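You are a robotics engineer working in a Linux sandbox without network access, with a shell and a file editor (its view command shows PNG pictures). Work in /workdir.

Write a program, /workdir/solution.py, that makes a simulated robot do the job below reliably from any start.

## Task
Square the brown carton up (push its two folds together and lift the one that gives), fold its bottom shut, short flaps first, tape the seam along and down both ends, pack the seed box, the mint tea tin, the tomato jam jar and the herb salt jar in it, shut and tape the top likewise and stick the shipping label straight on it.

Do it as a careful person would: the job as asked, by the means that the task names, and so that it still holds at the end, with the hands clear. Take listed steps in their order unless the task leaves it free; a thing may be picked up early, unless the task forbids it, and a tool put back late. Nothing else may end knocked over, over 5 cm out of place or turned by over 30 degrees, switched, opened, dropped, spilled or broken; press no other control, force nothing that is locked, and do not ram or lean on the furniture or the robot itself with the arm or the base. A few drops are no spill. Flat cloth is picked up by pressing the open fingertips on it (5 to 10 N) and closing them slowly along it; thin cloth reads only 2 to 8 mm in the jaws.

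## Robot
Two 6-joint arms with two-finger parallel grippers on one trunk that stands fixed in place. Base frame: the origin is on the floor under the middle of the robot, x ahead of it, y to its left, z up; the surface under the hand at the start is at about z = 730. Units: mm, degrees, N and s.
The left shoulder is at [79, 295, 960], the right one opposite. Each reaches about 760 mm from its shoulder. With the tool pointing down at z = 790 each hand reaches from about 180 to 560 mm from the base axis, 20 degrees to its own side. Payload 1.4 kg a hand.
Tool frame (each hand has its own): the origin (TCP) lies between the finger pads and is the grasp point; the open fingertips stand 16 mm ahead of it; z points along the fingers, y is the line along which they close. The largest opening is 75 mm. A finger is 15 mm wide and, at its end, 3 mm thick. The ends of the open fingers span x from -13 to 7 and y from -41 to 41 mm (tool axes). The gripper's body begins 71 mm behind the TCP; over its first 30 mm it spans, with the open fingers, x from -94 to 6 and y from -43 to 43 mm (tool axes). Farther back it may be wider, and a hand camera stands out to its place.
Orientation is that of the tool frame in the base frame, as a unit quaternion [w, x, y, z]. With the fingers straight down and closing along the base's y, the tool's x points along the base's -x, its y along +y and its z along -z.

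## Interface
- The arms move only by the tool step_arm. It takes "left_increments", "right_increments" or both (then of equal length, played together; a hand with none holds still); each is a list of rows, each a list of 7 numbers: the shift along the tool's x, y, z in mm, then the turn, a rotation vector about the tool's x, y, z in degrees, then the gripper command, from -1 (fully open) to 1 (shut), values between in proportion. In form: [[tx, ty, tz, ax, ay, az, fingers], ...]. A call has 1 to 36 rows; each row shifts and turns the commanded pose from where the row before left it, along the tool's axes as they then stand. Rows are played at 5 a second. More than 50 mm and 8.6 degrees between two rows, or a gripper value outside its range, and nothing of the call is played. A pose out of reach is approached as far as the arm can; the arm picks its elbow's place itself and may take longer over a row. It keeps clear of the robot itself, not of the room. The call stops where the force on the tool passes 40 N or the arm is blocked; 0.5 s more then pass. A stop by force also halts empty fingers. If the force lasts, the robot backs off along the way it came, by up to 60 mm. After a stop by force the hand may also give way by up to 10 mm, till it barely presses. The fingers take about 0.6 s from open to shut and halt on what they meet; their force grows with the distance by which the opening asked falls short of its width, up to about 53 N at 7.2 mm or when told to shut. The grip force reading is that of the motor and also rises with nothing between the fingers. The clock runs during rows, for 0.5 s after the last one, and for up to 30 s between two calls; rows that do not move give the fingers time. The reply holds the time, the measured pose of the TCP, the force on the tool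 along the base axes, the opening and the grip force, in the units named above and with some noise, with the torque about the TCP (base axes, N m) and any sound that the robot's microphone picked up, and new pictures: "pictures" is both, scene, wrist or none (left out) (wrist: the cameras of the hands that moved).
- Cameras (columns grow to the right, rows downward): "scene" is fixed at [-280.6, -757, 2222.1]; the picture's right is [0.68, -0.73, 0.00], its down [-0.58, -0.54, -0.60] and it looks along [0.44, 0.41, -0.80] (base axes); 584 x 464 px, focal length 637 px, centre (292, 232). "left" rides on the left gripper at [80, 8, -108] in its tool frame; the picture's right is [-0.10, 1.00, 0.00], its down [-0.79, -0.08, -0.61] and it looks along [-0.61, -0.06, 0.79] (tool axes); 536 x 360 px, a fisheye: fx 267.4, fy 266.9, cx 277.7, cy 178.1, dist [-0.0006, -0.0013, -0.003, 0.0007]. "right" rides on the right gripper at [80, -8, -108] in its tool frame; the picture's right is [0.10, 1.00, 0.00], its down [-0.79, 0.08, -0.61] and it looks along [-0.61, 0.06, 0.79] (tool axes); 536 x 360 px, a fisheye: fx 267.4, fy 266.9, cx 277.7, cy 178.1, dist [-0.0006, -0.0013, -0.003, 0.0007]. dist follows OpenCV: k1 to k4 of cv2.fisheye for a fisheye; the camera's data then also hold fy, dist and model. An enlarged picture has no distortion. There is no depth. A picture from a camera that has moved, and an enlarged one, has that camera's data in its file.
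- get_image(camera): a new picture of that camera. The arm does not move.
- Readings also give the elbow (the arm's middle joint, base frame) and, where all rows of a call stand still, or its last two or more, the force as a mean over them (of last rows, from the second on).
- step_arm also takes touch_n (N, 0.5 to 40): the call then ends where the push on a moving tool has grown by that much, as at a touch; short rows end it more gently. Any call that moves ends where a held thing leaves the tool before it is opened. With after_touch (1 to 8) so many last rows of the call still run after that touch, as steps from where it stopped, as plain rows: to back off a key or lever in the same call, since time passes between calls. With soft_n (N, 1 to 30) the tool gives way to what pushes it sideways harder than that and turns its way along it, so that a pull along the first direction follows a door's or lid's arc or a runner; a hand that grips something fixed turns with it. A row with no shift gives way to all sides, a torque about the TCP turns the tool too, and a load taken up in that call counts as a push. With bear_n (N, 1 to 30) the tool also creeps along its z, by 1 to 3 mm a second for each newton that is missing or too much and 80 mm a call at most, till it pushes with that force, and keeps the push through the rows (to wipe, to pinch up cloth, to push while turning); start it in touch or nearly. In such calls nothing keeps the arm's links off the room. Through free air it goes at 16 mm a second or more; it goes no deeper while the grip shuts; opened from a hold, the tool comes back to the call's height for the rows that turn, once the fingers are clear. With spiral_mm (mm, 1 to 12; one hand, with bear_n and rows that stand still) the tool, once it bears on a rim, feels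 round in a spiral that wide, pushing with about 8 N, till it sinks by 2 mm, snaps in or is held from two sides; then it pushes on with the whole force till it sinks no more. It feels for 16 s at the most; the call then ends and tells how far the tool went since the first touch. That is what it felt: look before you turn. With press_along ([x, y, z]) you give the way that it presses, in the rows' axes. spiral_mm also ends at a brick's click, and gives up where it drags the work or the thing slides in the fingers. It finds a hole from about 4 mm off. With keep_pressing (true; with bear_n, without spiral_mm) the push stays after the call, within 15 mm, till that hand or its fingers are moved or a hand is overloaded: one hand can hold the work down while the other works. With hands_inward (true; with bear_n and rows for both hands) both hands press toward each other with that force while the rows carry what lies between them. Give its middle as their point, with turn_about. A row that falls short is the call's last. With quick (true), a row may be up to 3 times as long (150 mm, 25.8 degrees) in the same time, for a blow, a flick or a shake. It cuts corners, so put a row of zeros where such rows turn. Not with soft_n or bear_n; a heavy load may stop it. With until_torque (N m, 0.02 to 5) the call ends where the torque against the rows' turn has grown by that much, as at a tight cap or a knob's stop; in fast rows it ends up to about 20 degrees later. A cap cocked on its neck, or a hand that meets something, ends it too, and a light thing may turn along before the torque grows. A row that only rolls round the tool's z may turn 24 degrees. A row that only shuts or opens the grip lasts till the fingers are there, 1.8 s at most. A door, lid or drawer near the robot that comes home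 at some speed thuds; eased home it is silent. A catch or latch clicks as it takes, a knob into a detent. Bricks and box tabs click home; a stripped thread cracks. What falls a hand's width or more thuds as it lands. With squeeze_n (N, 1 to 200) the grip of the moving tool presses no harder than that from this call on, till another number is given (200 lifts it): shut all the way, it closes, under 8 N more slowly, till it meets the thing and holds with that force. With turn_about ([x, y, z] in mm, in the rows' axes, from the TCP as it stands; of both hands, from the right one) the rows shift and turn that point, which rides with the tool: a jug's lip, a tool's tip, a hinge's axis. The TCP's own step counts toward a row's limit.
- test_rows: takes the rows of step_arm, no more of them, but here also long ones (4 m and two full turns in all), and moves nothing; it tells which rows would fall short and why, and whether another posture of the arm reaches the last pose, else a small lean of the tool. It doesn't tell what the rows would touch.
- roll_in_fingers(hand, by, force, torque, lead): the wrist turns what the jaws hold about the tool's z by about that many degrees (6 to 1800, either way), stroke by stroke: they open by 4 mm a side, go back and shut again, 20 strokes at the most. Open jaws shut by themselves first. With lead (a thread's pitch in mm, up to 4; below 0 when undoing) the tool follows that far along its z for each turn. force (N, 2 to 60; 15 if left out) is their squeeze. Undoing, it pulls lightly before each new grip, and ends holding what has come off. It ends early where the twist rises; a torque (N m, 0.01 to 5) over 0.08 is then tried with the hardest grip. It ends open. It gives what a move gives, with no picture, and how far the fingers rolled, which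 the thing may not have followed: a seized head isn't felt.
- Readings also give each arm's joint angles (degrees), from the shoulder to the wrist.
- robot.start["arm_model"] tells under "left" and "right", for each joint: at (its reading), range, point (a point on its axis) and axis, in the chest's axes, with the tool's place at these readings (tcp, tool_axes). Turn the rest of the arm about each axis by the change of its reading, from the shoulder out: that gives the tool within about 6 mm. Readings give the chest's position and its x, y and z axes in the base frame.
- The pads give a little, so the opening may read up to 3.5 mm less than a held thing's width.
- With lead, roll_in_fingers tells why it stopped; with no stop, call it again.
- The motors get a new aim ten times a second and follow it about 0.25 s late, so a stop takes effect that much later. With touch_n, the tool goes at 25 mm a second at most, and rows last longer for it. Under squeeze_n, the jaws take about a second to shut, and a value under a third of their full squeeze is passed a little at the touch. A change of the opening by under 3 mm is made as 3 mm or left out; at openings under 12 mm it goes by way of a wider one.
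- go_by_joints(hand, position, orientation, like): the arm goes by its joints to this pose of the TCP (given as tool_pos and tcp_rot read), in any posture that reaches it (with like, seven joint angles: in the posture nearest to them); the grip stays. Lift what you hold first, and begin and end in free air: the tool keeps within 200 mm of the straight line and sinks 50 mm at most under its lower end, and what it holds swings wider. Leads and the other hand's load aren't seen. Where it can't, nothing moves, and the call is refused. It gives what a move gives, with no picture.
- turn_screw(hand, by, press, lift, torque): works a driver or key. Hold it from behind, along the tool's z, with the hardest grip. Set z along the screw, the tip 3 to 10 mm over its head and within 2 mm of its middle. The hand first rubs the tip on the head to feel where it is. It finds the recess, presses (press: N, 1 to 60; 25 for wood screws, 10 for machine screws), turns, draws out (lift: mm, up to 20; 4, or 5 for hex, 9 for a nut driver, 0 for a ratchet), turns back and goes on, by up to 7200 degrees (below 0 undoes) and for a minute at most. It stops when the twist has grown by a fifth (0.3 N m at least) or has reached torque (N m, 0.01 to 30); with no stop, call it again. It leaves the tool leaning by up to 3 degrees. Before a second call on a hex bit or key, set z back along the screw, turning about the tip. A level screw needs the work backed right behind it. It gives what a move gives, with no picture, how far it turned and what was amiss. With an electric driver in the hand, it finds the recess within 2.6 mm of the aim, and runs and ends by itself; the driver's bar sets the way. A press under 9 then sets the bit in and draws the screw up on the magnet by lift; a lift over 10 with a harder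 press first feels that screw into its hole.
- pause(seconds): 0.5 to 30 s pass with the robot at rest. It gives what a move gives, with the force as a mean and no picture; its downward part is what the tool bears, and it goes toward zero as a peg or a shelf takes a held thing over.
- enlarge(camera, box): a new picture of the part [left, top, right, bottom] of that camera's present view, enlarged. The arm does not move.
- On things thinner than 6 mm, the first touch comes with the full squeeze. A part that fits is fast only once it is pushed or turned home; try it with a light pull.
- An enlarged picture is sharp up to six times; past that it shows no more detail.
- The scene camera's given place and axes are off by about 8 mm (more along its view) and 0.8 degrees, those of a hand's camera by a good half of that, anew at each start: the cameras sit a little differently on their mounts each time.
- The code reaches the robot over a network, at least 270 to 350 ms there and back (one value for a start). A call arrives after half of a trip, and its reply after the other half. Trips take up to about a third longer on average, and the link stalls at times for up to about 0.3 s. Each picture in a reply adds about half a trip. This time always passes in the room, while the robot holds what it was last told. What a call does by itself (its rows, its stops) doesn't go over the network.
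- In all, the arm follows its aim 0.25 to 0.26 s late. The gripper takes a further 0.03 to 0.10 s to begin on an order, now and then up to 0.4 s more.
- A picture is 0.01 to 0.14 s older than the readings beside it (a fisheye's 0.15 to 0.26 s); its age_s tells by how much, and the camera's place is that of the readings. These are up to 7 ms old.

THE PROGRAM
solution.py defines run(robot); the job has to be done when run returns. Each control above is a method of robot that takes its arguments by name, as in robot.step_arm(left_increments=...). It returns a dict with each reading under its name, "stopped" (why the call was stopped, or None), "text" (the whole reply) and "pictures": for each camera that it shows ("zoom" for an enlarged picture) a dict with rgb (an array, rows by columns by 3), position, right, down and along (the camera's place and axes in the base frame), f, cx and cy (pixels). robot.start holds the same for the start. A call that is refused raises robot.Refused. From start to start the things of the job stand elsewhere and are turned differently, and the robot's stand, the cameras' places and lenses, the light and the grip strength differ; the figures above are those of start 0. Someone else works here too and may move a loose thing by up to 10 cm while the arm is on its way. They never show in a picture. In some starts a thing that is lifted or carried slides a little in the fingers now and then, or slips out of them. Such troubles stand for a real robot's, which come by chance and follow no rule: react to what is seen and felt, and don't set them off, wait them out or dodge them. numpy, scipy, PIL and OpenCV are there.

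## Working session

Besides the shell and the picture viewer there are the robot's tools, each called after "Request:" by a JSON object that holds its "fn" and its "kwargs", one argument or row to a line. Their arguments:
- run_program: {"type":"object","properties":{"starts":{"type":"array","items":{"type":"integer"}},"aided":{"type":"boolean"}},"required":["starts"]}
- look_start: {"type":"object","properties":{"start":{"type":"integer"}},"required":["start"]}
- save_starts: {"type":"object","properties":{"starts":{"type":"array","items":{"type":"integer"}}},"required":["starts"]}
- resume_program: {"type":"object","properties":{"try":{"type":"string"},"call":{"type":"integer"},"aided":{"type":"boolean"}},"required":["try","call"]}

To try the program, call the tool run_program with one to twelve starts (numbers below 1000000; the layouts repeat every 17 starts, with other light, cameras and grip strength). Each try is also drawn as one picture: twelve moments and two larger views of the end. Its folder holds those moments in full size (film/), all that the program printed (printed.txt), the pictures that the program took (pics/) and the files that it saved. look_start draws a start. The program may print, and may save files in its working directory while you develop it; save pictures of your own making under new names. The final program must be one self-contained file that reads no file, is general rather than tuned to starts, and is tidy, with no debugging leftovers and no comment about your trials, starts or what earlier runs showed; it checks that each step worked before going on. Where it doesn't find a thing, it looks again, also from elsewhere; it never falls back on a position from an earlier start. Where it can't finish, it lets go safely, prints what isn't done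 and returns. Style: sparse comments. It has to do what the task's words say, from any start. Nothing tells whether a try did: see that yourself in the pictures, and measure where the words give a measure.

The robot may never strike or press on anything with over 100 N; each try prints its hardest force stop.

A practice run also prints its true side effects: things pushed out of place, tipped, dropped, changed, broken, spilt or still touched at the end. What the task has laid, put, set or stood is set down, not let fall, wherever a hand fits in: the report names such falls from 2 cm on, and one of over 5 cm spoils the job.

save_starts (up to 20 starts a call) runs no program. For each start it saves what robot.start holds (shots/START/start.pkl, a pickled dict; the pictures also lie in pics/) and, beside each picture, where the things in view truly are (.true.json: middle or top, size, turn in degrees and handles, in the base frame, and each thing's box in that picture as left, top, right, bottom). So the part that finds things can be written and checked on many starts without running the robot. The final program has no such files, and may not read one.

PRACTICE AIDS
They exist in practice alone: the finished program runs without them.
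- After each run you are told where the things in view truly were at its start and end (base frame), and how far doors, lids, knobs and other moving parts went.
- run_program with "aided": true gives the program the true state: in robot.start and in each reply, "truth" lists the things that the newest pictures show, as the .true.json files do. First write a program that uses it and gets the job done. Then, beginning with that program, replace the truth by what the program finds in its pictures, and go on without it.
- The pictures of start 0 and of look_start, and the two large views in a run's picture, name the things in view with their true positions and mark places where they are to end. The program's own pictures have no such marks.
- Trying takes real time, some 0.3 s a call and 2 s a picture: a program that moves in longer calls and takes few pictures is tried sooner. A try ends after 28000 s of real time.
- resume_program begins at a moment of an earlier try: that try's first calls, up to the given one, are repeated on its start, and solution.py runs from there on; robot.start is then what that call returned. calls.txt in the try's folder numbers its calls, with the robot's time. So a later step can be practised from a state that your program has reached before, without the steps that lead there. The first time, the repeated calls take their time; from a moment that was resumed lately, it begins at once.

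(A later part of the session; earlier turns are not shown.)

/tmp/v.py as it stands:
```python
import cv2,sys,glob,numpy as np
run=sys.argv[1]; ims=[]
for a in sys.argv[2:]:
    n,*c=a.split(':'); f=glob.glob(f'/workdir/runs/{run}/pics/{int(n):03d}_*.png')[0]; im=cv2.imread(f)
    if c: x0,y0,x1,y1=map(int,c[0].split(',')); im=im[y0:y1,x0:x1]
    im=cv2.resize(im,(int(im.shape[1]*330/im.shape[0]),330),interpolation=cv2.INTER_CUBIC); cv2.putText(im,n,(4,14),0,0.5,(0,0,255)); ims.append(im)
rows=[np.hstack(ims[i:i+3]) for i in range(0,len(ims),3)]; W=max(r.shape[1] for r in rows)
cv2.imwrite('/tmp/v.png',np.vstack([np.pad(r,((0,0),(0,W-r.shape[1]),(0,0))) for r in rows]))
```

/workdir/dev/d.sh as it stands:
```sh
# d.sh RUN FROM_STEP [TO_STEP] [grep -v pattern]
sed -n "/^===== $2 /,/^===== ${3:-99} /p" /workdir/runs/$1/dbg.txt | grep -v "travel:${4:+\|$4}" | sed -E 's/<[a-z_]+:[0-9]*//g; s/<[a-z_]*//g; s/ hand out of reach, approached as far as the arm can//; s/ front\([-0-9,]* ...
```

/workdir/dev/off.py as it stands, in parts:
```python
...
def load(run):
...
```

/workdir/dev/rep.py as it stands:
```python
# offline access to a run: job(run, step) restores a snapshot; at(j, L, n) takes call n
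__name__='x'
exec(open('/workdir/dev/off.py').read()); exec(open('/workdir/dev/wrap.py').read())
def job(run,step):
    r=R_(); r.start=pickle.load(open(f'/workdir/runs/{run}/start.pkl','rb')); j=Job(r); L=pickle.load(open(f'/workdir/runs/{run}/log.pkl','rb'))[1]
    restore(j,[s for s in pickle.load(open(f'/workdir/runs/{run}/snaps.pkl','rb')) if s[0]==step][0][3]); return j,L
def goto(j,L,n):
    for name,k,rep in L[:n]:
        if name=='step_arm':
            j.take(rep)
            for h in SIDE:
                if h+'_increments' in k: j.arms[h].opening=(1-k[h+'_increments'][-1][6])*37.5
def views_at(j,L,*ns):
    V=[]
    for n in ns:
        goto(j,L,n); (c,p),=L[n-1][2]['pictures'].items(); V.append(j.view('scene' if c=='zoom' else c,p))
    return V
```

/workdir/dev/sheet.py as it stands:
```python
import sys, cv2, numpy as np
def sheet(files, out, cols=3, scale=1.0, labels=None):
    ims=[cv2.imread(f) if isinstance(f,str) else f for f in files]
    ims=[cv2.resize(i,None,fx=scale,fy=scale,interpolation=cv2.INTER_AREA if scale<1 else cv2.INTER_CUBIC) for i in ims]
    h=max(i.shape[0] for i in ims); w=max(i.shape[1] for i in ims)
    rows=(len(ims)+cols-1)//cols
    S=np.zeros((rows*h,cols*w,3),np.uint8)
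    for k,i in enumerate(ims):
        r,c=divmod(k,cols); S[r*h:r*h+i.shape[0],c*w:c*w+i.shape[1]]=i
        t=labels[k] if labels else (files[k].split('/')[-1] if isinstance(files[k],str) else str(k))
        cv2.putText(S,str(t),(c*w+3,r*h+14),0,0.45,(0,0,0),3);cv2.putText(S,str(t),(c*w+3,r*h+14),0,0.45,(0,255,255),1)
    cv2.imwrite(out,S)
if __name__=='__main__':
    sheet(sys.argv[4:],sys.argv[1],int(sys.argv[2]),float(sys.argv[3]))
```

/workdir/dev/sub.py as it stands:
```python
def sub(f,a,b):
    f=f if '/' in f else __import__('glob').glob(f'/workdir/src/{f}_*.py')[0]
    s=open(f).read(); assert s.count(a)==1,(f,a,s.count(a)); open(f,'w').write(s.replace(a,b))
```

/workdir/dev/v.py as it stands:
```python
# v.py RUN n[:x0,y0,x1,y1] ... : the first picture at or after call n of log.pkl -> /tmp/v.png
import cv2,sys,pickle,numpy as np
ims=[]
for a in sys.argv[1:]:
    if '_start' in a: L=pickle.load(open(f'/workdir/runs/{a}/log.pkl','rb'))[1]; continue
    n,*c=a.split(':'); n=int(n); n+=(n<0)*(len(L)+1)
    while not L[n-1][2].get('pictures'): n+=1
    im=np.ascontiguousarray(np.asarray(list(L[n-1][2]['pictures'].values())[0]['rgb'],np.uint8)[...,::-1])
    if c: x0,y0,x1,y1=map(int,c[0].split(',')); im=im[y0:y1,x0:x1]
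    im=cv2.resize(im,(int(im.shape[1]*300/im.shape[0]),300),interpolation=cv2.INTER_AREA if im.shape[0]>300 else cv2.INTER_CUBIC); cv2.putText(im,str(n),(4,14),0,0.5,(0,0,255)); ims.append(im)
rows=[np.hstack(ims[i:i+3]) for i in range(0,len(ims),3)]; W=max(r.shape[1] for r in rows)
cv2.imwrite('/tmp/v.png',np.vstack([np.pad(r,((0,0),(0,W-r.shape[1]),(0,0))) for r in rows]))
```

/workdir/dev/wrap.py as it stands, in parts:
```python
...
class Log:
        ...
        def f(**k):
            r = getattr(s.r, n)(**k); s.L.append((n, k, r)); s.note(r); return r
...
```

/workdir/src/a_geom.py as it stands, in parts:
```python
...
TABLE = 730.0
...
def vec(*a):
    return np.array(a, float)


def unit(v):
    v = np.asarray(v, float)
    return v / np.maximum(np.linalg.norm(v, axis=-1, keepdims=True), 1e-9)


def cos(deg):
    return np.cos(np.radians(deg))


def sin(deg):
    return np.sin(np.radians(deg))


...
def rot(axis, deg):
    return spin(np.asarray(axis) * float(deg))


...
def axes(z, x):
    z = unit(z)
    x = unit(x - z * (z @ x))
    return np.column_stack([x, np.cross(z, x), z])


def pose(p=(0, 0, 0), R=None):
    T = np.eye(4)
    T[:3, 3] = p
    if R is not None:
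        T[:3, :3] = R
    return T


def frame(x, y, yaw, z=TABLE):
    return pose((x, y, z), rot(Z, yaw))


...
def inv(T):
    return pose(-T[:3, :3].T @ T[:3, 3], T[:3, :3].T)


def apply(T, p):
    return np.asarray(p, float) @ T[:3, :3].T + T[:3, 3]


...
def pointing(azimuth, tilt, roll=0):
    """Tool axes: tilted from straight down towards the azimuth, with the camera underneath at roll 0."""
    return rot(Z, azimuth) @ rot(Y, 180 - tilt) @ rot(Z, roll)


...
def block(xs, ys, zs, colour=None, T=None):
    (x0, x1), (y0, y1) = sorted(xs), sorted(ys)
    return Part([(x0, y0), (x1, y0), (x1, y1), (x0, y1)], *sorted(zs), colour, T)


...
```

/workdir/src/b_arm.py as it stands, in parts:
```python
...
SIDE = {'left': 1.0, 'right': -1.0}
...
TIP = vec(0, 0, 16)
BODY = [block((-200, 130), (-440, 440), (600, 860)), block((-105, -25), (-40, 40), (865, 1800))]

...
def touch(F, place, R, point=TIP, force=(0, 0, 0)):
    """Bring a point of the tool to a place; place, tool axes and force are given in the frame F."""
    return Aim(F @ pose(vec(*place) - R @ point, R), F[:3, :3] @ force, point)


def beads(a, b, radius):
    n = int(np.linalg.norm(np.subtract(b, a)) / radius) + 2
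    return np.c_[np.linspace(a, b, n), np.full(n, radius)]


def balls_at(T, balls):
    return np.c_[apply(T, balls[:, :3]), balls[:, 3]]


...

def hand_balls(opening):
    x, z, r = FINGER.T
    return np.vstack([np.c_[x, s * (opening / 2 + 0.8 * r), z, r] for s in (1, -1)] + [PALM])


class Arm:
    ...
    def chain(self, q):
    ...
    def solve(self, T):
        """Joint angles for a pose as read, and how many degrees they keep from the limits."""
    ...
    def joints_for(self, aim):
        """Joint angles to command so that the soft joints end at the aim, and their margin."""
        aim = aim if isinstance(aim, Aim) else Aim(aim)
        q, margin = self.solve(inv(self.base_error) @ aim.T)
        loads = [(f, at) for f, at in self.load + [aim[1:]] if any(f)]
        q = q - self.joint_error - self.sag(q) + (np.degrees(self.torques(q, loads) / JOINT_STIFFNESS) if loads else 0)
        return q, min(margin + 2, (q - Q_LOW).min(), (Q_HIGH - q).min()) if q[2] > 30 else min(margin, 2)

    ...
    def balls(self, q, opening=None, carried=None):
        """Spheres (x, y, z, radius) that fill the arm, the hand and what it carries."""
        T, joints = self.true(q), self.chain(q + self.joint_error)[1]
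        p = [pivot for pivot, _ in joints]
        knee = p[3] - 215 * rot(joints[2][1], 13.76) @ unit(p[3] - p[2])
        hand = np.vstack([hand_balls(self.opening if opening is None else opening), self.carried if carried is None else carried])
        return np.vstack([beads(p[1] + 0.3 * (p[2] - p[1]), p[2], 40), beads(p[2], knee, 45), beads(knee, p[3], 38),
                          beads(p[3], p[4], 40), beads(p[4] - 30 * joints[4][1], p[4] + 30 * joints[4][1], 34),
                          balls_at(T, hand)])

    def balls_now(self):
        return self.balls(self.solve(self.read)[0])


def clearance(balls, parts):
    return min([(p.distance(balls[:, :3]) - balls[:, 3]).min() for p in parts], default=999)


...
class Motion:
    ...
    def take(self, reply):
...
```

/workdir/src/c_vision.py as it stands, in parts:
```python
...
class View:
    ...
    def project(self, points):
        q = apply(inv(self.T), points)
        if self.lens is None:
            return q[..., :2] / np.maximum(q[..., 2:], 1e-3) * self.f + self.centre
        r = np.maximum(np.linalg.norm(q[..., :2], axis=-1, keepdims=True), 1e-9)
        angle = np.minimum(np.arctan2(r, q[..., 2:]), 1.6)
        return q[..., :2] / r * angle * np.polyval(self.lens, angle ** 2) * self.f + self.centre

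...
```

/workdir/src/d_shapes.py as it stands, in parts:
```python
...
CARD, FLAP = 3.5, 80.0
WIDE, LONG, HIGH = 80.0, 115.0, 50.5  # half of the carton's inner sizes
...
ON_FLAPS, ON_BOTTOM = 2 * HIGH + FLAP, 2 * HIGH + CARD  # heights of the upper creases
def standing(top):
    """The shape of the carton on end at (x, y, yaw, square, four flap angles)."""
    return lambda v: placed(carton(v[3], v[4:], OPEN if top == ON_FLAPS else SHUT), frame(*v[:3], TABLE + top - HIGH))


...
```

View /tmp/v.png

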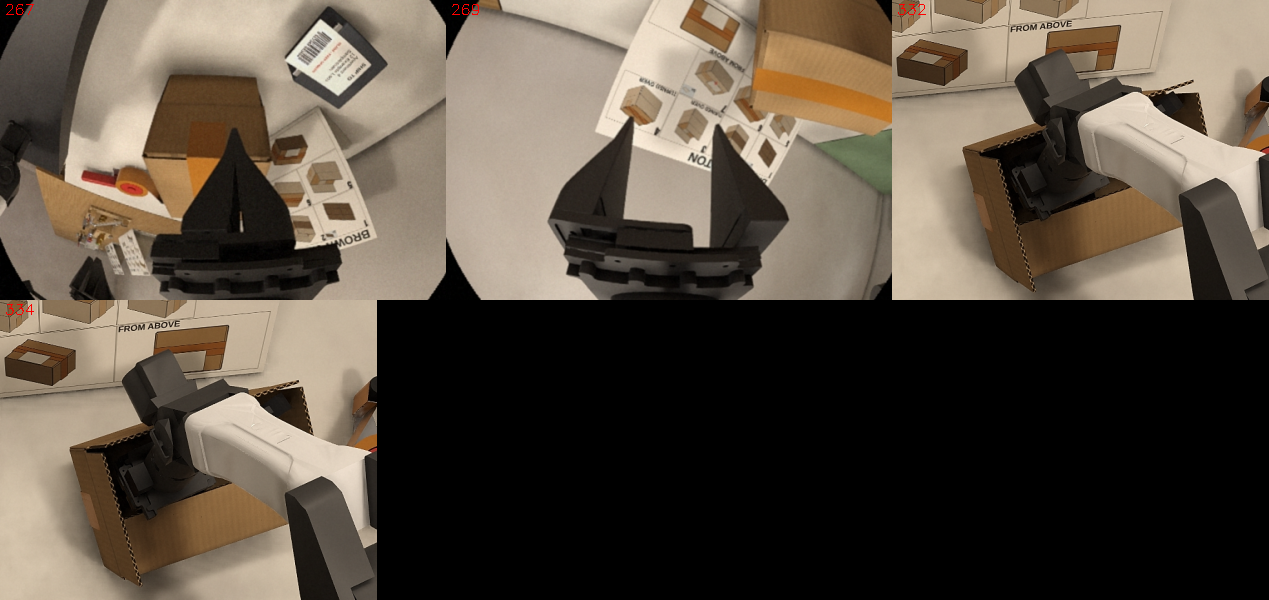

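```bash
cd /workdir; cat dev/off.py | head -20; cat > /tmp/a1.py <<'E'
exec(open('/workdir/dev/rep.py').read())
L=pickle.load(open('/workdir/runs/063_start13/log.pkl','rb'))[1]
for n in (316,326,327,328,329,330):
    name,k,r=L[n-1]
    h='left' if n==316 else 'right'
    rows=np.array(k[h+'_increments']); print(n,name,len(rows),rows[:,:6].sum(0),r[h+'_tool_pos'],r[h+'_joint angles'],r[h+'_force'],r[h+'_ft_torque'])
print(L[315][2]['text'][:900])
E
python3 /tmp/a1.py
```

```text
import glob
exec(''.join(open(f).read() for f in sorted(glob.glob('/workdir/src/*.py'))))
import pickle,sys,time; sys.path.insert(0,'/workdir/dev')
from sheet import sheet
np.set_printoptions(precision=1,suppress=True,linewidth=170)
class R_: pass
def load(run):
    r=R_(); r.start,L=pickle.load(open(f'/workdir/runs/{run}/log.pkl','rb')); j=Looking(r); V=[]; T={t['name']:t for t in r.start.get('truth',[])}
    for n,k,rep in L:
        T.update({t['name']:t for t in rep.get('truth',[])})
        if n=='step_arm':
            j.take(rep)
            for h in SIDE:
                if h+'_increments' in k: j.arms[h].opening=(1-k[h+'_increments'][-1][6])*37.5
        elif n=='get_image':
            V.append(j.view(k['camera'],rep['pictures'][k['camera']])); V[-1].truth={t['name']:t for t in rep.get('truth',[])}
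    return j,V,T
def draw(v,shapes,around='plain',scale=1):
    im=np.ascontiguousarray((v.image*210).clip(0,255).astype(np.uint8)[...,::-1]); im=cv2.resize(im,None,fx=scale,fy=scale,interpolation=cv2.INTER_CUBIC)
    for parts in shapes:
316 step_arm 7 [ 2.   1.5 55.5  0.   0.  -0.2] [210.9, -23.6, 824.9] [67.3, 33.6, 0.0, 96.8, 49.4, 86.0, -35.8] [-0.2, 0.7, 0.7] [0.06, -0.02, 0.02]
326 step_arm 20 [ 203.7 -196.4  -97.    11.8   -1.1  -35.8] [435.7, -236.7, 949.5] [18.0, 10.5, 0.0, 102.6, 52.5, 94.2, -91.5] [0.2, 0.2, 1.3] [0.01, 0.06, -0.04]
327 step_arm 16 [ -9.7  13.  170.2 -14.2  -3.3  -0.4] [440.8, -235.0, 779.8] [17.1, 36.7, 0.0, 104.4, 38.2, 91.9, -92.6] [-0.4, 1.1, 0.9] [-0.01, 0.0, -0.04]
328 step_arm 6 [-0.5 -0.2 20.1  0.   0.   0. ] [462.3, -228.6, 766.2] [17.0, 38.9, 0.0, 104.8, 30.4, 91.9, -92.6] [0.4, 0.0, 2.8] [0.04, -0.27, -0.01]
329 step_arm 4 [0. 0. 0. 0. 0. 0.] [463.3, -228.8, 766.2] [16.9, 39.0, 0.0, 104.6, 30.4, 91.9, -92.7] [-1.4, -0.4, 3.5] [0.1, -0.31, -0.02]
330 step_arm 14 [   8.5   -3.9 -192.4   13.6    3.2    0.8] [435.6, -235.5, 948.2] [18.2, 10.4, 0.0, 103.1, 52.1, 94.1, -92.6] [1.2, 0.0, -0.7] [-0.03, -0.02, 0.02]
clock: 921.7
left_tool_pos: [210.9, -23.6, 824.9]
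left_tcp_rot: [-0.008, 0.782, 0.622, -0.034]
left_force: [-0.2, 0.7, 0.7]
left_ft_torque: [0.06, -0.02, 0.02]
left_width: 46.4
left_grasp_force: 28.5
left_joint angles: [67.3, 33.6, 0.0, 96.8, 49.4, 86.0, -35.8]
left_elbow: [123.9, 147.1, 1180.0]
left hand out of reach, approached as far as the arm can: row 2 (row 2: the arm would meet the robot's body; short by 5.0 mm and 0.0 degrees)
right_tool_pos: [294.0, -349.2, 1043.3]
right_tcp_rot: [0.16, 0.102, 0.982, -0.019]
right_force: [0.7, -0.2, 0.7]
right_ft_torque: [-0.03, -0.03, 0.0]
right_width: 0.0
right_grasp_force: 39.8
right_joint angles: [-11.7, -12.8, 0.0, 101.0, 73.3, 90.3, 0.1]
right_elbow: [22.1, -291.9, 1217.0]
left joints allow a turn about the tool's z of: [0.0, -160.0]
chest position: [-0.2, -0.3, 960.0]
chest axes: [[1.0, 0.0, 0.0], [0.0, 1.0, 0.0], [0.0, 0.0, 1.0]]
stops s
```

```bash
cd /workdir; cat > /tmp/a1.py <<'E'
exec(open('/workdir/dev/rep.py').read())
L=pickle.load(open('/workdir/runs/063_start13/log.pkl','rb'))[1]
for n in (327,328,329):
    name,k,r=L[n-1]
    print(n,[l for l in r['text'].splitlines() if not l.startswith(('left_','chest'))]); print(np.array(k['right_increments']))
E
python3 /tmp/a1.py; python3 dev/v.py 063_start13 340 341 342 344
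```

```text
327 ['clock: 955.1', 'right_tool_pos: [440.8, -235.0, 779.8]', 'right_tcp_rot: [0.006, 0.818, -0.576, 0.017]', 'right_force: [-0.4, 1.1, 0.9]', 'right_ft_torque: [-0.01, 0.0, -0.04]', 'right_width: 46.4', 'right_grasp_force: 29.1', 'right_joint angles: [17.1, 36.7, 0.0, 104.4, 38.2, 91.9, -92.6]', 'right_elbow: [230.1, -248.0, 1171.9]', "right joints allow a turn about the tool's z of: [220.0, -20.0]", 'stops so far: 2, the hardest at 56 N']
[[ 0.   0.   0.   0.   0.   0.   1. ]
 [-1.7  2.6 12.8 -1.8 -0.5 -0.1  1. ]
 [-1.6  2.2 12.9 -1.8 -0.5 -0.1  1. ]
 [-1.4  1.8 13.  -1.8 -0.5 -0.1  1. ]
 [-1.   1.5 13.1 -1.8 -0.4 -0.   1. ]
 [-0.9  1.1 13.2 -1.8 -0.4 -0.   1. ]
 [-0.8  0.7 13.2 -1.8 -0.4 -0.   1. ]
 [-0.4  0.9 11.9 -1.  -0.1 -0.   1. ]
 [-0.3  0.7 11.9 -1.  -0.1 -0.   1. ]
 [-0.3  0.5 11.9 -1.  -0.1 -0.   1. ]
 [-0.3  0.4 10.3 -0.1 -0.  -0.   1. ]
 [-0.3  0.4 10.3 -0.1 -0.  -0.   1. ]
 [-0.3  0.4 10.3 -0.1 -0.  -0.   1. ]
 [-0.3 -0.1 12.6  0.   0.   0.   1. ]
 [-0.3 -0.1 12.6  0.   0.   0.   1. ]
 [ 0.   0.   0.   0.   0.   0.   1. ]]
328 ['clock: 957.2', 'right_tool_pos: [462.3, -228.6, 766.2]', 'right_tcp_rot: [-0.03, 0.816, -0.576, 0.045]', 'right_force: [0.4, 0.0, 2.8]', 'right_mean force: [-0.48, -0.01, 3.53]', 'right_ft_torque: [0.04, -0.27, -0.01]', 'right_width: 46.4', 'right_grasp_force: 28.8', 'right_joint angles: [17.0, 38.9, 0.0, 104.8, 30.4, 91.9, -92.6]', 'right_elbow: [238.0, -246.1, 1164.9]', "right joints allow a turn about the tool's z of: [220.0, -20.0]", 'the right forearm leant on something, up to 12 N', 'stops so far: 2, the hardest at 56 N']
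[[-0.1 -0.   5.   0.   0.   0.   1. ]
 [-0.1 -0.   5.   0.   0.   0.   1. ]
 [-0.1 -0.   5.   0.   0.   0.   1. ]
 [-0.1 -0.   5.   0.   0.   0.   1. ]
 [ 0.   0.   0.   0.   0.   0.   1. ]
 [ 0.   0.   0.   0.   0.   0.   1. ]]
329 ['clock: 959.1', 'right_tool_pos: [463.3, -228.8, 766.2]', 'right_tcp_rot: [-0.031, 0.815, -0.576, 0.045]', 'right_force: [-1.4, -0.4, 3.5]', 'right_mean force: [-1.2, -0.13, 4.01]', 'right_ft_torque: [0.1, -0.31, -0.02]', 'right_width: 55.4', 'right_grasp_force: 0.1', 'right_joint angles: [16.9, 39.0, 0.0, 104.6, 30.4, 91.9, -92.7]', 'right_elbow: [238.0, -246.1, 1164.9]', "right joints allow a turn about the tool's z of: [220.0, -20.0]", 'the right forearm leant on something, up to 12 N', 'stops so far: 2, the hardest at 56 N']
[[ 0.   0.   0.   0.   0.   0.  -0.5]
 [ 0.   0.   0.   0.   0.   0.  -0.5]
 [ 0.   0.   0.   0.   0.   0.  -0.5]
 [ 0.   0.   0.   0.   0.   0.  -0.5]]Traceback (most recent call last):
  File "/workdir/dev/v.py", line 7, in <module>
    while not L[n-1][2].get('pictures'): n+=1
              ~^^^^^
IndexError: list index out of range
```

View /tmp/v.png

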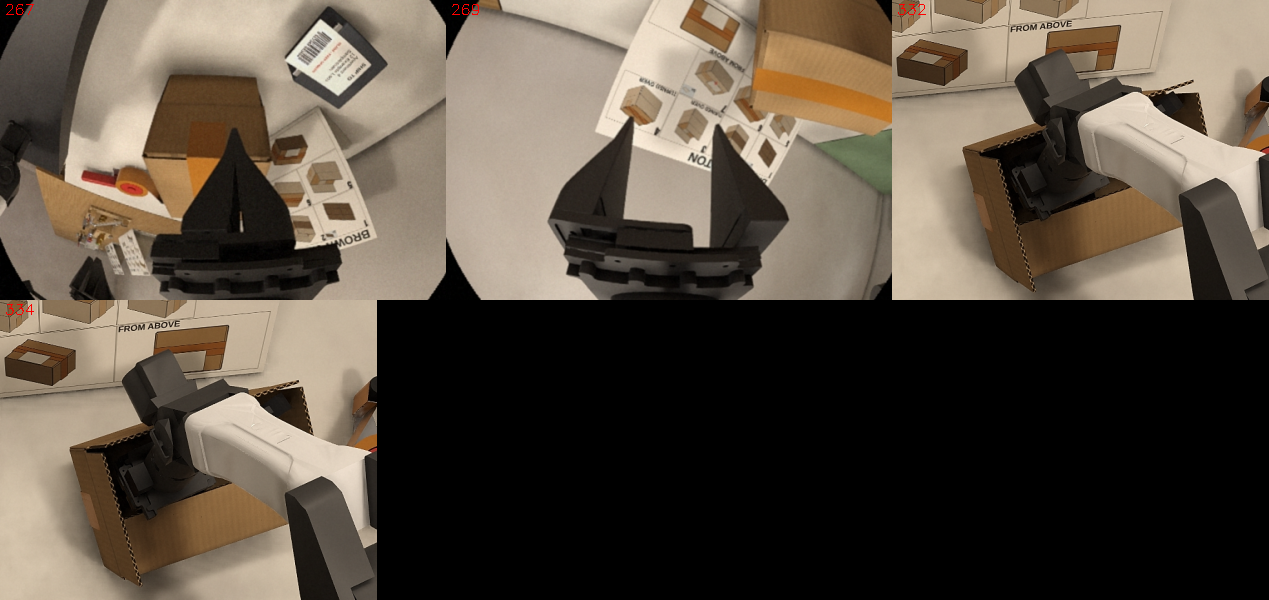

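```bash
cd /workdir; cat > /tmp/a2.py <<'E'
exec(open('/workdir/dev/rep.py').read())
j,L=job('063_start13',6)
ims=[]
ns=[n for n,(name,k,r) in enumerate(L,1) if r.get('pictures') and ('zoom' in r['pictures'])]
print(ns)
for n in (332,334):
    v,=views_at(j,L,n)
    im=np.ascontiguousarray(np.clip((v.rgb/255)**0.5*255,0,255).astype(np.uint8)[...,::-1]); s=1.4
    im=cv2.resize(im,None,fx=s,fy=s,interpolation=cv2.INTER_CUBIC)
    if n==332:
      T,joints=j.right.chain(j.right.solve(j.right.read)[0]+j.right.joint_error)
      for b in j.right.balls_now():
        if b[3]>18:
            away=np.linalg.norm(b[:3]-v.T[:3,3]); cv2.circle(im,(v.project(b[:3])*s).astype(int).tolist(),int(v.f[0]*b[3]/away*s),(0,255,0),1)
      for p,a in joints[3:]:
        cv2.line(im,(v.project(p-60*a)*s).astype(int).tolist(),(v.project(p+60*a)*s).astype(int).tolist(),(0,0,255),1)
      print(v.T[:3,3],[(p,a) for p,a in joints])
    ims.append(im)
cv2.imwrite('/tmp/v.png',np.hstack(ims))
E
python3 /tmp/a2.py
```

```text
[60, 72, 84, 102, 118, 132, 146, 159, 182, 196, 210, 223, 227, 263, 278, 295, 308, 332, 334]
[ 145.     4.5 1756. ] [(array([  60., -300.,  919.]), array([0., 0., 1.])), (array([  79.1, -293.9,  960. ]), array([-0.3,  1. ,  0. ])), (array([ 191.1, -258.2, 1196.4]), array([-0.3,  1. ,  0. ])), (array([ 386. , -196.1, 1048.9]), array([-0.3,  1. ,  0. ])), (array([ 386.4, -195.9,  974.9]), array([-1. , -0.3, -0. ])), (array([ 386.3, -195. ,  939.9]), array([-0.,  0., -1.]))]
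```

View /tmp/v.png

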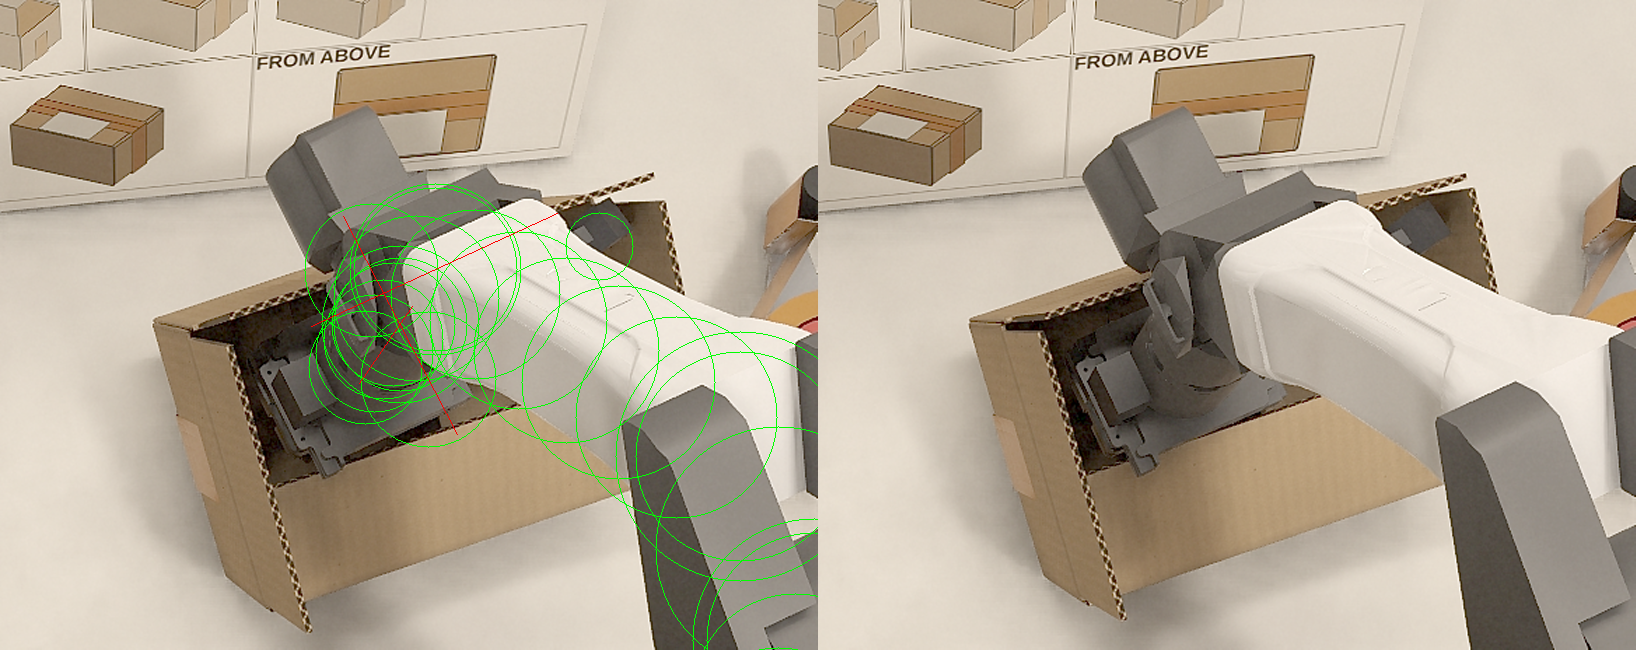

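```bash
cd /workdir; cat > /tmp/a2.py <<'E'
exec(open('/workdir/dev/rep.py').read())
cands=[]
for run in ('061_start4','061_start7','061_start15','062_start4','062_start7','062_start15','063_start4','063_start2','063_start13'):
    try: j,L=job(run,1)
    except Exception as e: print(run,e); continue
    for n,(name,k,r) in enumerate(L,1):
        if name=='step_arm': j.take(r)
        elif r.get('pictures') and n>50:
            (c,p),=r['pictures'].items()
            T=pose(p['position'],axes(np.asarray(p['along']),np.asarray(p['right'])))
            for h,arm in j.arms.items():
                if h==c: continue
                q=arm.solve(arm.read)[0]; _,J=arm.chain(q+arm.joint_error); P,a=J[4]; a=a*SIDE[h]
                mid=apply(inv(T),P+60*a)
                if mid[2]>0 and abs(mid[0]/mid[2]*p['f'])<200 and abs(mid[1]/mid[2]*p['f'])<130:
                    ray=unit(P-T[:3,3]); link=unit(P-J[3][0])
                    cands.append((p['f']/mid[2],abs(ray@a),abs(ray@link),run,n,h,c))
good=sorted([c for c in cands if c[0]>0.7],key=lambda c:c[1]+c[2])[:6]
ims=[]
for c in good:
    print(c); j,L=job(c[3],1); v,=views_at(j,L,c[4]); arm=j.arms[c[5]]
    q=arm.solve(arm.read)[0]; _,J=arm.chain(q+arm.joint_error); P,a=J[4]; a=a*SIDE[c[5]]; P=apply(arm.base_error,P); link=unit(J[4][0]-J[3][0]); w=np.cross(a,link)
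    s=2.0/c[0]; im=np.ascontiguousarray(np.clip((v.rgb/255)**0.55*255,0,255).astype(np.uint8)[...,::-1]); m=v.project(P+35*a)
    im=cv2.warpAffine(im,np.array([[s,0,220-s*m[0]],[0,s,220-s*m[1]]]),(440,440),flags=cv2.INTER_CUBIC); px=lambda p:((v.project(p)-m)*s+220).astype(np.int32)
    for d in (-30,0,40,100):
        cv2.polylines(im,[px(np.array([P+d*a+30*(cos(t)*link+sin(t)*w) for t in range(0,360,15)]))],True,(0,255,0),1)
    cv2.line(im,px(P).tolist(),px(P+100*a).tolist(),(0,0,255),1); ims.append(im)
cv2.imwrite('/tmp/v.png',np.vstack([np.hstack(ims[:3]),np.hstack(ims[3:6])]))
E
python3 /tmp/a2.py
```

```text
061_start7 list index out of range
(np.float64(1.6349822184127136), np.float64(0.21593313213047655), np.float64(0.5181208206530362), '062_start4', 168, 'right', 'zoom')
(np.float64(1.228559473902843), np.float64(0.08701021794501997), np.float64(0.6813252064206055), '062_start15', 107, 'right', 'zoom')
(np.float64(1.1899890274150977), np.float64(0.1659458160111575), np.float64(0.6712431281138671), '062_start15', 111, 'right', 'zoom')
(np.float64(1.6121310224157204), np.float64(0.10520681060184384), np.float64(0.7953875641377223), '062_start7', 107, 'right', 'zoom')
(np.float64(1.5227504000409173), np.float64(0.155211547172564), np.float64(0.7582220609287345), '062_start7', 111, 'right', 'zoom')
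(np.float64(1.1094167110283744), np.float64(0.3546303792645728), np.float64(0.6459292628571683), '062_start15', 109, 'right', 'zoom')
```

View /tmp/v.png

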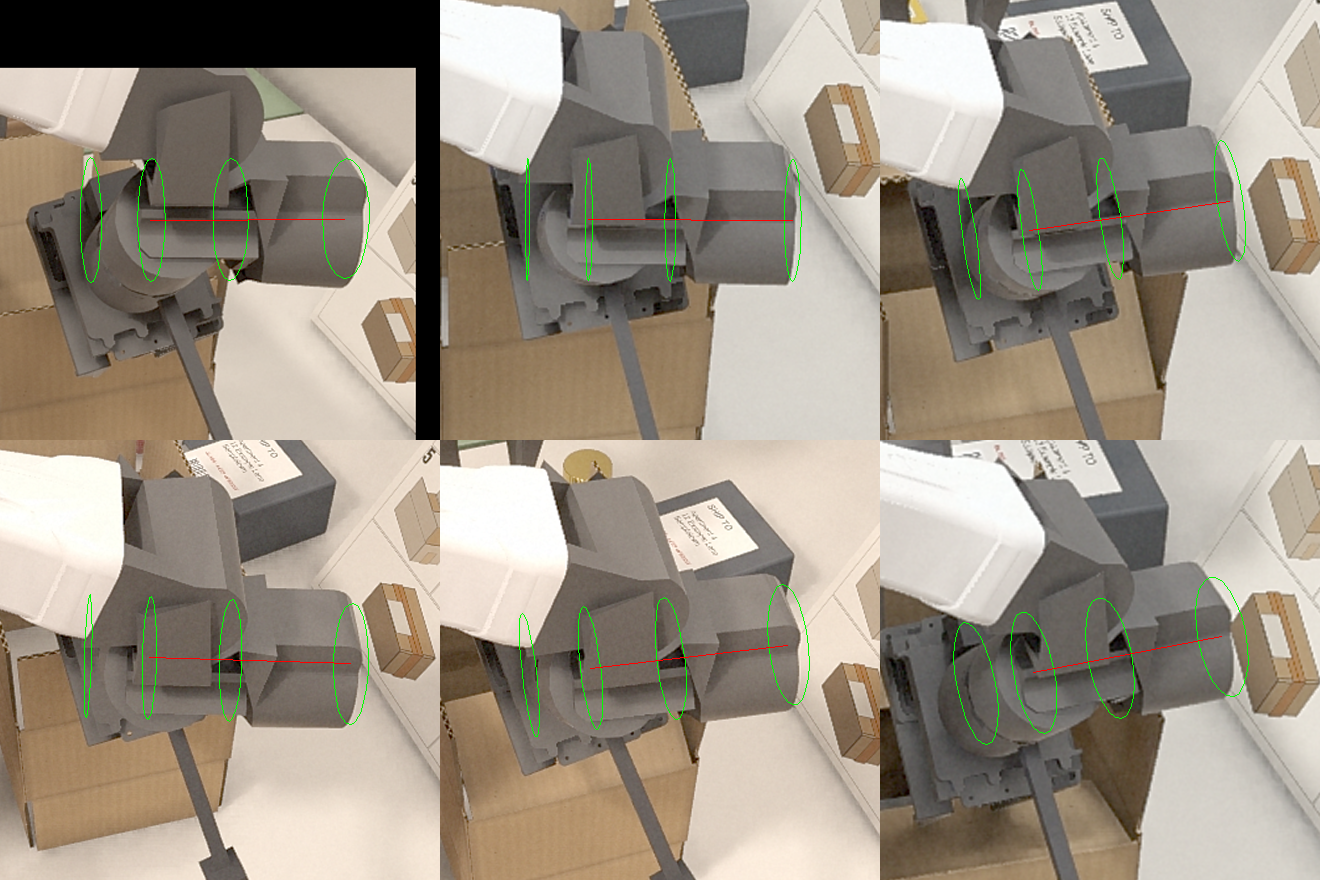

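```bash
cd /workdir; cat /tmp/sub.py; cat /tmp/pl1.py; cat /tmp/par.sh
python3 - <<'E'
exec(open('/tmp/sub.py').read())
sub('b',"""        return np.vstack([beads(p[1] + 0.3 * (p[2] - p[1]), p[2], 40), beads(p[2], knee, 45), beads(knee, p[3], 38),
                          beads(p[3], p[4], 40), beads(p[4] - 30 * joints[4][1], p[4] + 30 * joints[4][1], 34),
                          balls_at(T, hand)])""","""        wrist = pose(p[4], axes(SIDE[self.name] * joints[4][1], p[4] - p[3]))
        links = np.vstack([beads(p[1] + 0.3 * (p[2] - p[1]), p[2], 40), beads(p[2], knee, 45), beads(knee, p[3], 38), balls_at(wrist, WRIST)])
        return np.vstack([balls_at(self.base_error, links), balls_at(T, hand)])""")
sub('b',"""

def hand_balls""","""WRIST = np.vstack([beads((-74, 0, 0), (-30, 0, 10), 40), beads((0, 0, 0), (0, 0, 68), 32), [(18 * cos(a), 18 * sin(a), 87, 15) for a in range(0, 360, 60)]])


def hand_balls""")
sub('b',"block((-200, 130), (-440, 440), (600, 860))","block((-200, 155), (-440, 440), (600, 885))")
E
cat > /tmp/p2.py <<'E'
exec(open('/workdir/dev/off.py').read())
arms={h:Arm(h) for h in SIDE}
def pinch(C,hand,flap,angle,tilt,roll,y,r,back=0):
    s=SIDE[hand]; F=rot(Y,-flap*angle); R=F@pointing(-90*s,tilt,roll)
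    return touch(C,vec(flap*WIDE,s*y,0)+F@(flap*CARD/2,0,r)-back*R[:,2],R,vec(0,0,0))
places=[(x,y,w) for x in (380,425,470) for y in (-220,-170,-120) for w in (-10,0,10)]
for hand,flap in itertools.product(SIDE,(1,-1)):
  for tilt,roll in itertools.product((35,45,55,65,75,85,95,105),(0,180)):
    out=[]
    for top in (ON_FLAPS,ON_BOTTOM):
        ms=[]
        for p in places:
            C=frame(*p,TABLE+top); m=min(arms[hand].joints_for(pinch(C,hand,flap,a,tilt,roll,95,52,b))[1] for a,b in ((-4,50),(0,0),(40,0),(77,0),(77,40)))
            ms.append(m)
        out.append((np.mean(np.array(ms)>4),np.max(ms)))
    if min(o[0] for o in out)>0:
        C=frame(425,-170,0,TABLE+ON_BOTTOM); cl=[]
        for a in (0,40,77):
            up=[77,90,77,90]; up[1+flap]=a; parts=standing(ON_BOTTOM)(np.r_[425,-170,0,90,up]); del parts[3*(1+flap)+1]
            b=arms[hand].balls(arms[hand].joints_for(pinch(C,hand,flap,a,tilt,roll,95,52))[0],3); cl.append((clearance(b,parts),(b[:,2]-b[:,3]).min()-TABLE))
        print(hand,'back' if flap>0 else 'front',tilt,roll,np.round(np.ravel(out),2).tolist(),np.ravel(cl))
E
python3 /tmp/p2.py
```

```text
def sub(f,a,b):
    f=f if '/' in f else __import__('glob').glob(f'/workdir/src/{f}_*.py')[0]
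    s=open(f).read(); assert s.count(a)==1,(f,a,s.count(a)); open(f,'w').write(s.replace(a,b))
exec(open('/workdir/dev/off.py').read())
from layouts import truth
EDGE=[220,230,330,180,230,330,330,230,275,280,180,330,280,130,230,240,180]
FL=[(470,-60,10),(439,-191,20),(514,-158,-6),(360,-37,0),(410,-137,0),(510,-87,0),(468,-92,16),(407,-204,13),(460,-137,0),(453,-174,2),(360,-237,0),(510,-87,0),(460,-37,0),(255,-105,29),(336,-209,3),(397,-143,33),(335,-155,-10)]
GUNS={4:(444,-550,5),2:(596,-534,-11),6:(556,-453,-3),10:(394,-650,5),13:(345,-527,22),15:(505,-469,-4)}
def setup(s):
    r=R_(); r.start=pickle.load(open(f'/workdir/shots/{s}/start.pkl','rb')); j=Job(r); T=truth(s)
    j.edge=EDGE[s]; j.things['beyond']=beyond(j.edge); j.ground=grid(j.edge + np.arange(48, 340, 16), np.arange(-100, 290, 16))
    j.note('carton',Seen(FLAT,vec(*FL[s]),1)); j.box=np.r_[FL[s],2]
    g=GUNS.get(s,(j.edge+214,FL[s][1]-413+(FL[s][2]>5)*60,5)); j.note('gun',Seen(GUN,vec(*g),1)); j.gun_home=vec(*g)
    t=T['shipping label']; j.note('label',Seen(LABEL+FEEDER,vec(*t['centre'][:2],t['yaw']+90),1))
    for n in ITEMS: t=T[n]; j.note(n,Seen(ITEMS[n],vec(*t['centre'][:2],t['yaw']+90),1))
    return j
TASKS=((SQUARING, 0), (STANDING_UP, ON_FLAPS), (TAPING, ON_FLAPS), (TURNING_OVER, ON_FLAPS), (PACKING, ON_BOTTOM), (FOLDING, ON_BOTTOM), (TAPING, ON_BOTTOM))
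if __name__=='__main__':
  for s in map(int,sys.argv[1:]):
    j=setup(s); t=time.time(); taken=j.work_room()
    print(s,'e',j.edge,*['%d,%d,%d:%.0f'%(*j.plan[id(k),top],j.suited(k,top,j.plan[id(k),top],j.fixtures(k))) for k,top in TASKS],'| way:',[n[:4] for n in ITEMS if clearance(taken,j.things[n])<10],'t%.0f'%(time.time()-t),flush=True)
(OMP_NUM_THREADS=1 python3 $1 0 1 2 3 4 5 6 7 8 > /tmp/o1 2>&1 &  OMP_NUM_THREADS=1 python3 $1 9 10 11 12 13 14 15 16 >/tmp/o2 2>&1; wait); cat /tmp/o1 /tmp/o2
left back 35 0 [0.07, 18.2, 0.22, 16.25] [ 34.2 138.7  25.1 129.6 -16.7  88.8]
left back 45 0 [0.26, 22.81, 0.26, 16.68] [ 37.4 141.9  25.8 130.3 -14.8  87.1]
left back 55 0 [0.48, 22.57, 0.22, 13.63] [ 38.7 135.1  25.8 124.6  -9.1  85. ]
left back 55 180 [0.04, 7.29, 0.07, 5.31] [ 37.1 109.9  23.3  94.4  -2.3  68.8]
left back 65 0 [0.63, 21.26, 0.19, 8.9] [ 40.2 109.4  27.5 104.9  -9.6  82.6]
left back 75 0 [0.74, 20.04, 0.33, 12.3] [42.  84.5 29.3 85.9 -5.9 79.8]
left back 85 0 [0.74, 20.97, 0.33, 12.84] [44.  61.3 28.8 68.1 -1.9 76.9]
left back 95 0 [0.52, 19.92, 0.11, 11.21] [42.3 40.4 25.1 52.  -2.3 73.9]
left front 45 0 [0.04, 5.87, 0.04, 5.87] [ 37.4 141.9  25.8 130.3   2.2  67.5]
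left front 55 0 [0.22, 9.05, 0.22, 9.12] [ 38.7 135.1  25.8 124.6  -0.4  80.2]
left front 65 0 [0.37, 17.58, 0.37, 17.67] [ 40.2 109.4  27.5 104.9  -9.6  82.6]
left front 75 0 [0.56, 24.7, 0.59, 22.01] [42.  84.5 29.3 85.9 -5.8 79.8]
left front 85 0 [0.85, 23.83, 0.59, 20.04] [44.  61.3 28.8 68.1 -1.9 76.9]
right back 45 180 [0.07, 7.07, 0.04, 5.7] [ 36.7 127.1  25.3 109.2  -2.7  73.2]
right back 55 180 [0.07, 9.15, 0.15, 8.59] [ 37.1 109.9  23.4  94.4  -2.3  68.8]
right back 65 180 [0.04, 6.46, 0.07, 10.97] [30.1 93.9 20.8 80.2 -3.  64.6]
```

```bash
cd /workdir; for s in 4 2 13; do echo S$s; W=130 sh dev/d.sh 063_start$s 3 4 'fit \|hold_sides\|park\|settle\|true_up\|place_for' | awk '/fold_long/{c++} c>0 && c<=15' | head -24; done
```

```text
S4
  121 t381 fold_long:1640 L(506,-64,964) f(-4,2,0) w18 R(400,-78,965) f(-3,0,-0) w0 
  122 t383 fold_long:1641 L(506,-64,965) f(-2,1,1) w3 
  123 t385 fold_long:1642 L(503,-64,965) f(4,-1,3) w3 R(398,-74,908) f(-1,-2,5) w0 
  124 t389 fold_long:1643 L(464,-63,951) f(1,-0,2) w3 
  125 t391 fold_long:1644 R(401,-75,1001) f(1,0,-2) w0 
  126 t395 fold_long:1645 L(448,-64,925) f(0,0,3) w3 R(458,-151,962) f(-1,1,1) w0 
  127 t397 fold_long:1646 R(456,-150,925) f(0,-1,4) w0 
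  128 t399 fold_long:1647 L(449,-63,928) f(0,0,2) w14 
  129 t400 fold_long:1648 L(436,-15,925) f(2,-1,-2) w14 
  130 t403 fold_long:1649 R(455,-152,909) f(-1,-0,20) w0 L(401,-13,1024) f(-1,-0,-2) w44 
  131 t406 fold_long:1650 L(347,-97,1021) f(-2,2,-1) w44 
  132 t408 fold_long:1651 L(348,-97,971) f(0,0,1) w44 
!! stopped in row 24 (left hand): the force on the tool passed its limit at 44 N (the readings are from after the stop); the comma
  133 t414 fold_long:1653 L(392,-103,943) f(-4,5,12) w44 
  134 t416 back_off:1520 L(389,-105,944) f(-4,3,7) w44 R(504,-134,939) f(3,-2,2) w20 
  135 t418 back_off:1521 L(397,-69,1000) f(-0,0,-1) w44 R(509,-159,1051) f(1,1,-1) w20 
BOX (448,-131,-5,91,5,117,52,88) true (449,-127,861) yaw-4 sq91 (51,4,4,-1,88,-0,86,-0)
option left 75
option right 100
  144 t447 fold_long:1640 L(542,-57,957) f(-6,2,-0) w18 R(448,-55,1015) f(-0,0,3) w0 
  145 t449 fold_long:1641 L(543,-58,955) f(-1,0,0) w0 
S2
  176 t555 fold_long:1640 L(535,-53,965) f(0,1,1) w18 R(429,-70,970) f(0,-1,2) w0 
  177 t557 fold_long:1641 L(535,-53,964) f(-0,1,0) w0 
  178 t560 fold_long:1642 L(531,-53,963) f(3,-1,-1) w0 R(429,-65,916) f(-1,0,5) w0 
  179 t563 fold_long:1643 L(492,-53,947) f(3,-2,-1) w0 
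  180 t565 fold_long:1644 R(430,-69,1004) f(1,0,-1) w0 
  181 t569 fold_long:1645 L(476,-54,923) f(0,1,2) w0 R(489,-142,967) f(1,-0,1) w0 
  182 t571 fold_long:1646 R(488,-142,928) f(-0,0,2) w0 
  183 t573 fold_long:1647 L(477,-53,923) f(0,0,1) w14 
  184 t574 fold_long:1648 L(464,-5,925) f(1,-1,-2) w14 
  185 t577 fold_long:1649 R(484,-169,883) f(-1,0,4) w0 L(428,-3,1025) f(-0,-0,-2) w44 
  186 t580 fold_long:1650 L(376,-90,1024) f(-3,2,-1) w44 
  187 t582 fold_long:1651 L(378,-90,973) f(0,0,1) w44 
  188 t588 fold_long:1653 L(442,-62,875) f(-3,1,0) w44 
  189 t593 fold_long:1654 R(489,-146,987) f(-0,1,-1) w0 L(452,-89,995) f(-0,1,-1) w44 
BOX (480,-203,-18,91,3,65,-6,65) true (476,-217,861) yaw-20 sq92 (-5,2,1,-0,44,-0,58,0)
option left 0
option right -8
option left 0
option right -8
BOX (440,-147,0,91,3,65,-7,65) true (438,-160,861) yaw-1 sq92 (-5,2,1,-0,44,-0,58,0)
option left 75
option right 88
  208 t657 fold_long:1640 L(522,-68,964) f(-4,2,0) w18 R(416,-84,970) f(1,-1,0) w0 
S13
  166 t492 fold_long:1640 L(462,-60,961) f(-4,2,-0) w18 R(354,-72,970) f(0,0,1) w0 
  167 t494 fold_long:1641 L(462,-60,961) f(0,0,2) w3 
  168 t496 fold_long:1642 L(459,-60,962) f(4,-1,2) w3 R(351,-70,911) f(-1,-1,4) w0 
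  169 t500 fold_long:1643 L(422,-60,948) f(2,1,1) w3 
  170 t503 fold_long:1644 R(354,-72,1003) f(0,-0,-1) w0 
  171 t506 fold_long:1645 L(406,-62,930) f(-1,3,10) w3 R(415,-144,966) f(-0,0,1) w0 
  172 t508 fold_long:1646 R(415,-142,931) f(-0,-0,5) w0 
  173 t510 fold_long:1647 L(407,-61,929) f(-0,1,4) w14 
  174 t512 fold_long:1648 L(386,-15,924) f(1,-0,-2) w14 
  175 t514 fold_long:1649 R(412,-145,912) f(2,-0,20) w0 L(351,-13,1026) f(0,-1,-2) w44 
  176 t518 fold_long:1650 L(304,-97,1018) f(-2,2,-0) w44 
  177 t520 fold_long:1651 L(306,-96,967) f(-0,1,0) w44 
  178 t526 fold_long:1653 L(348,-100,925) f(-7,10,33) w45 
  179 t531 fold_long:1654 R(414,-147,988) f(-0,1,-2) w0 L(378,-97,993) f(0,-0,-2) w44 
BOX (443,-135,5,91,12,89,51,88) true (446,-142,861) yaw5 sq91 (51,16,9,-1,88,0,86,0)
option left 75
option right 88
  189 t565 fold_long:1640 L(519,-51,962) f(-1,1,1) w18 R(413,-70,977) f(2,-2,13) w0 
```

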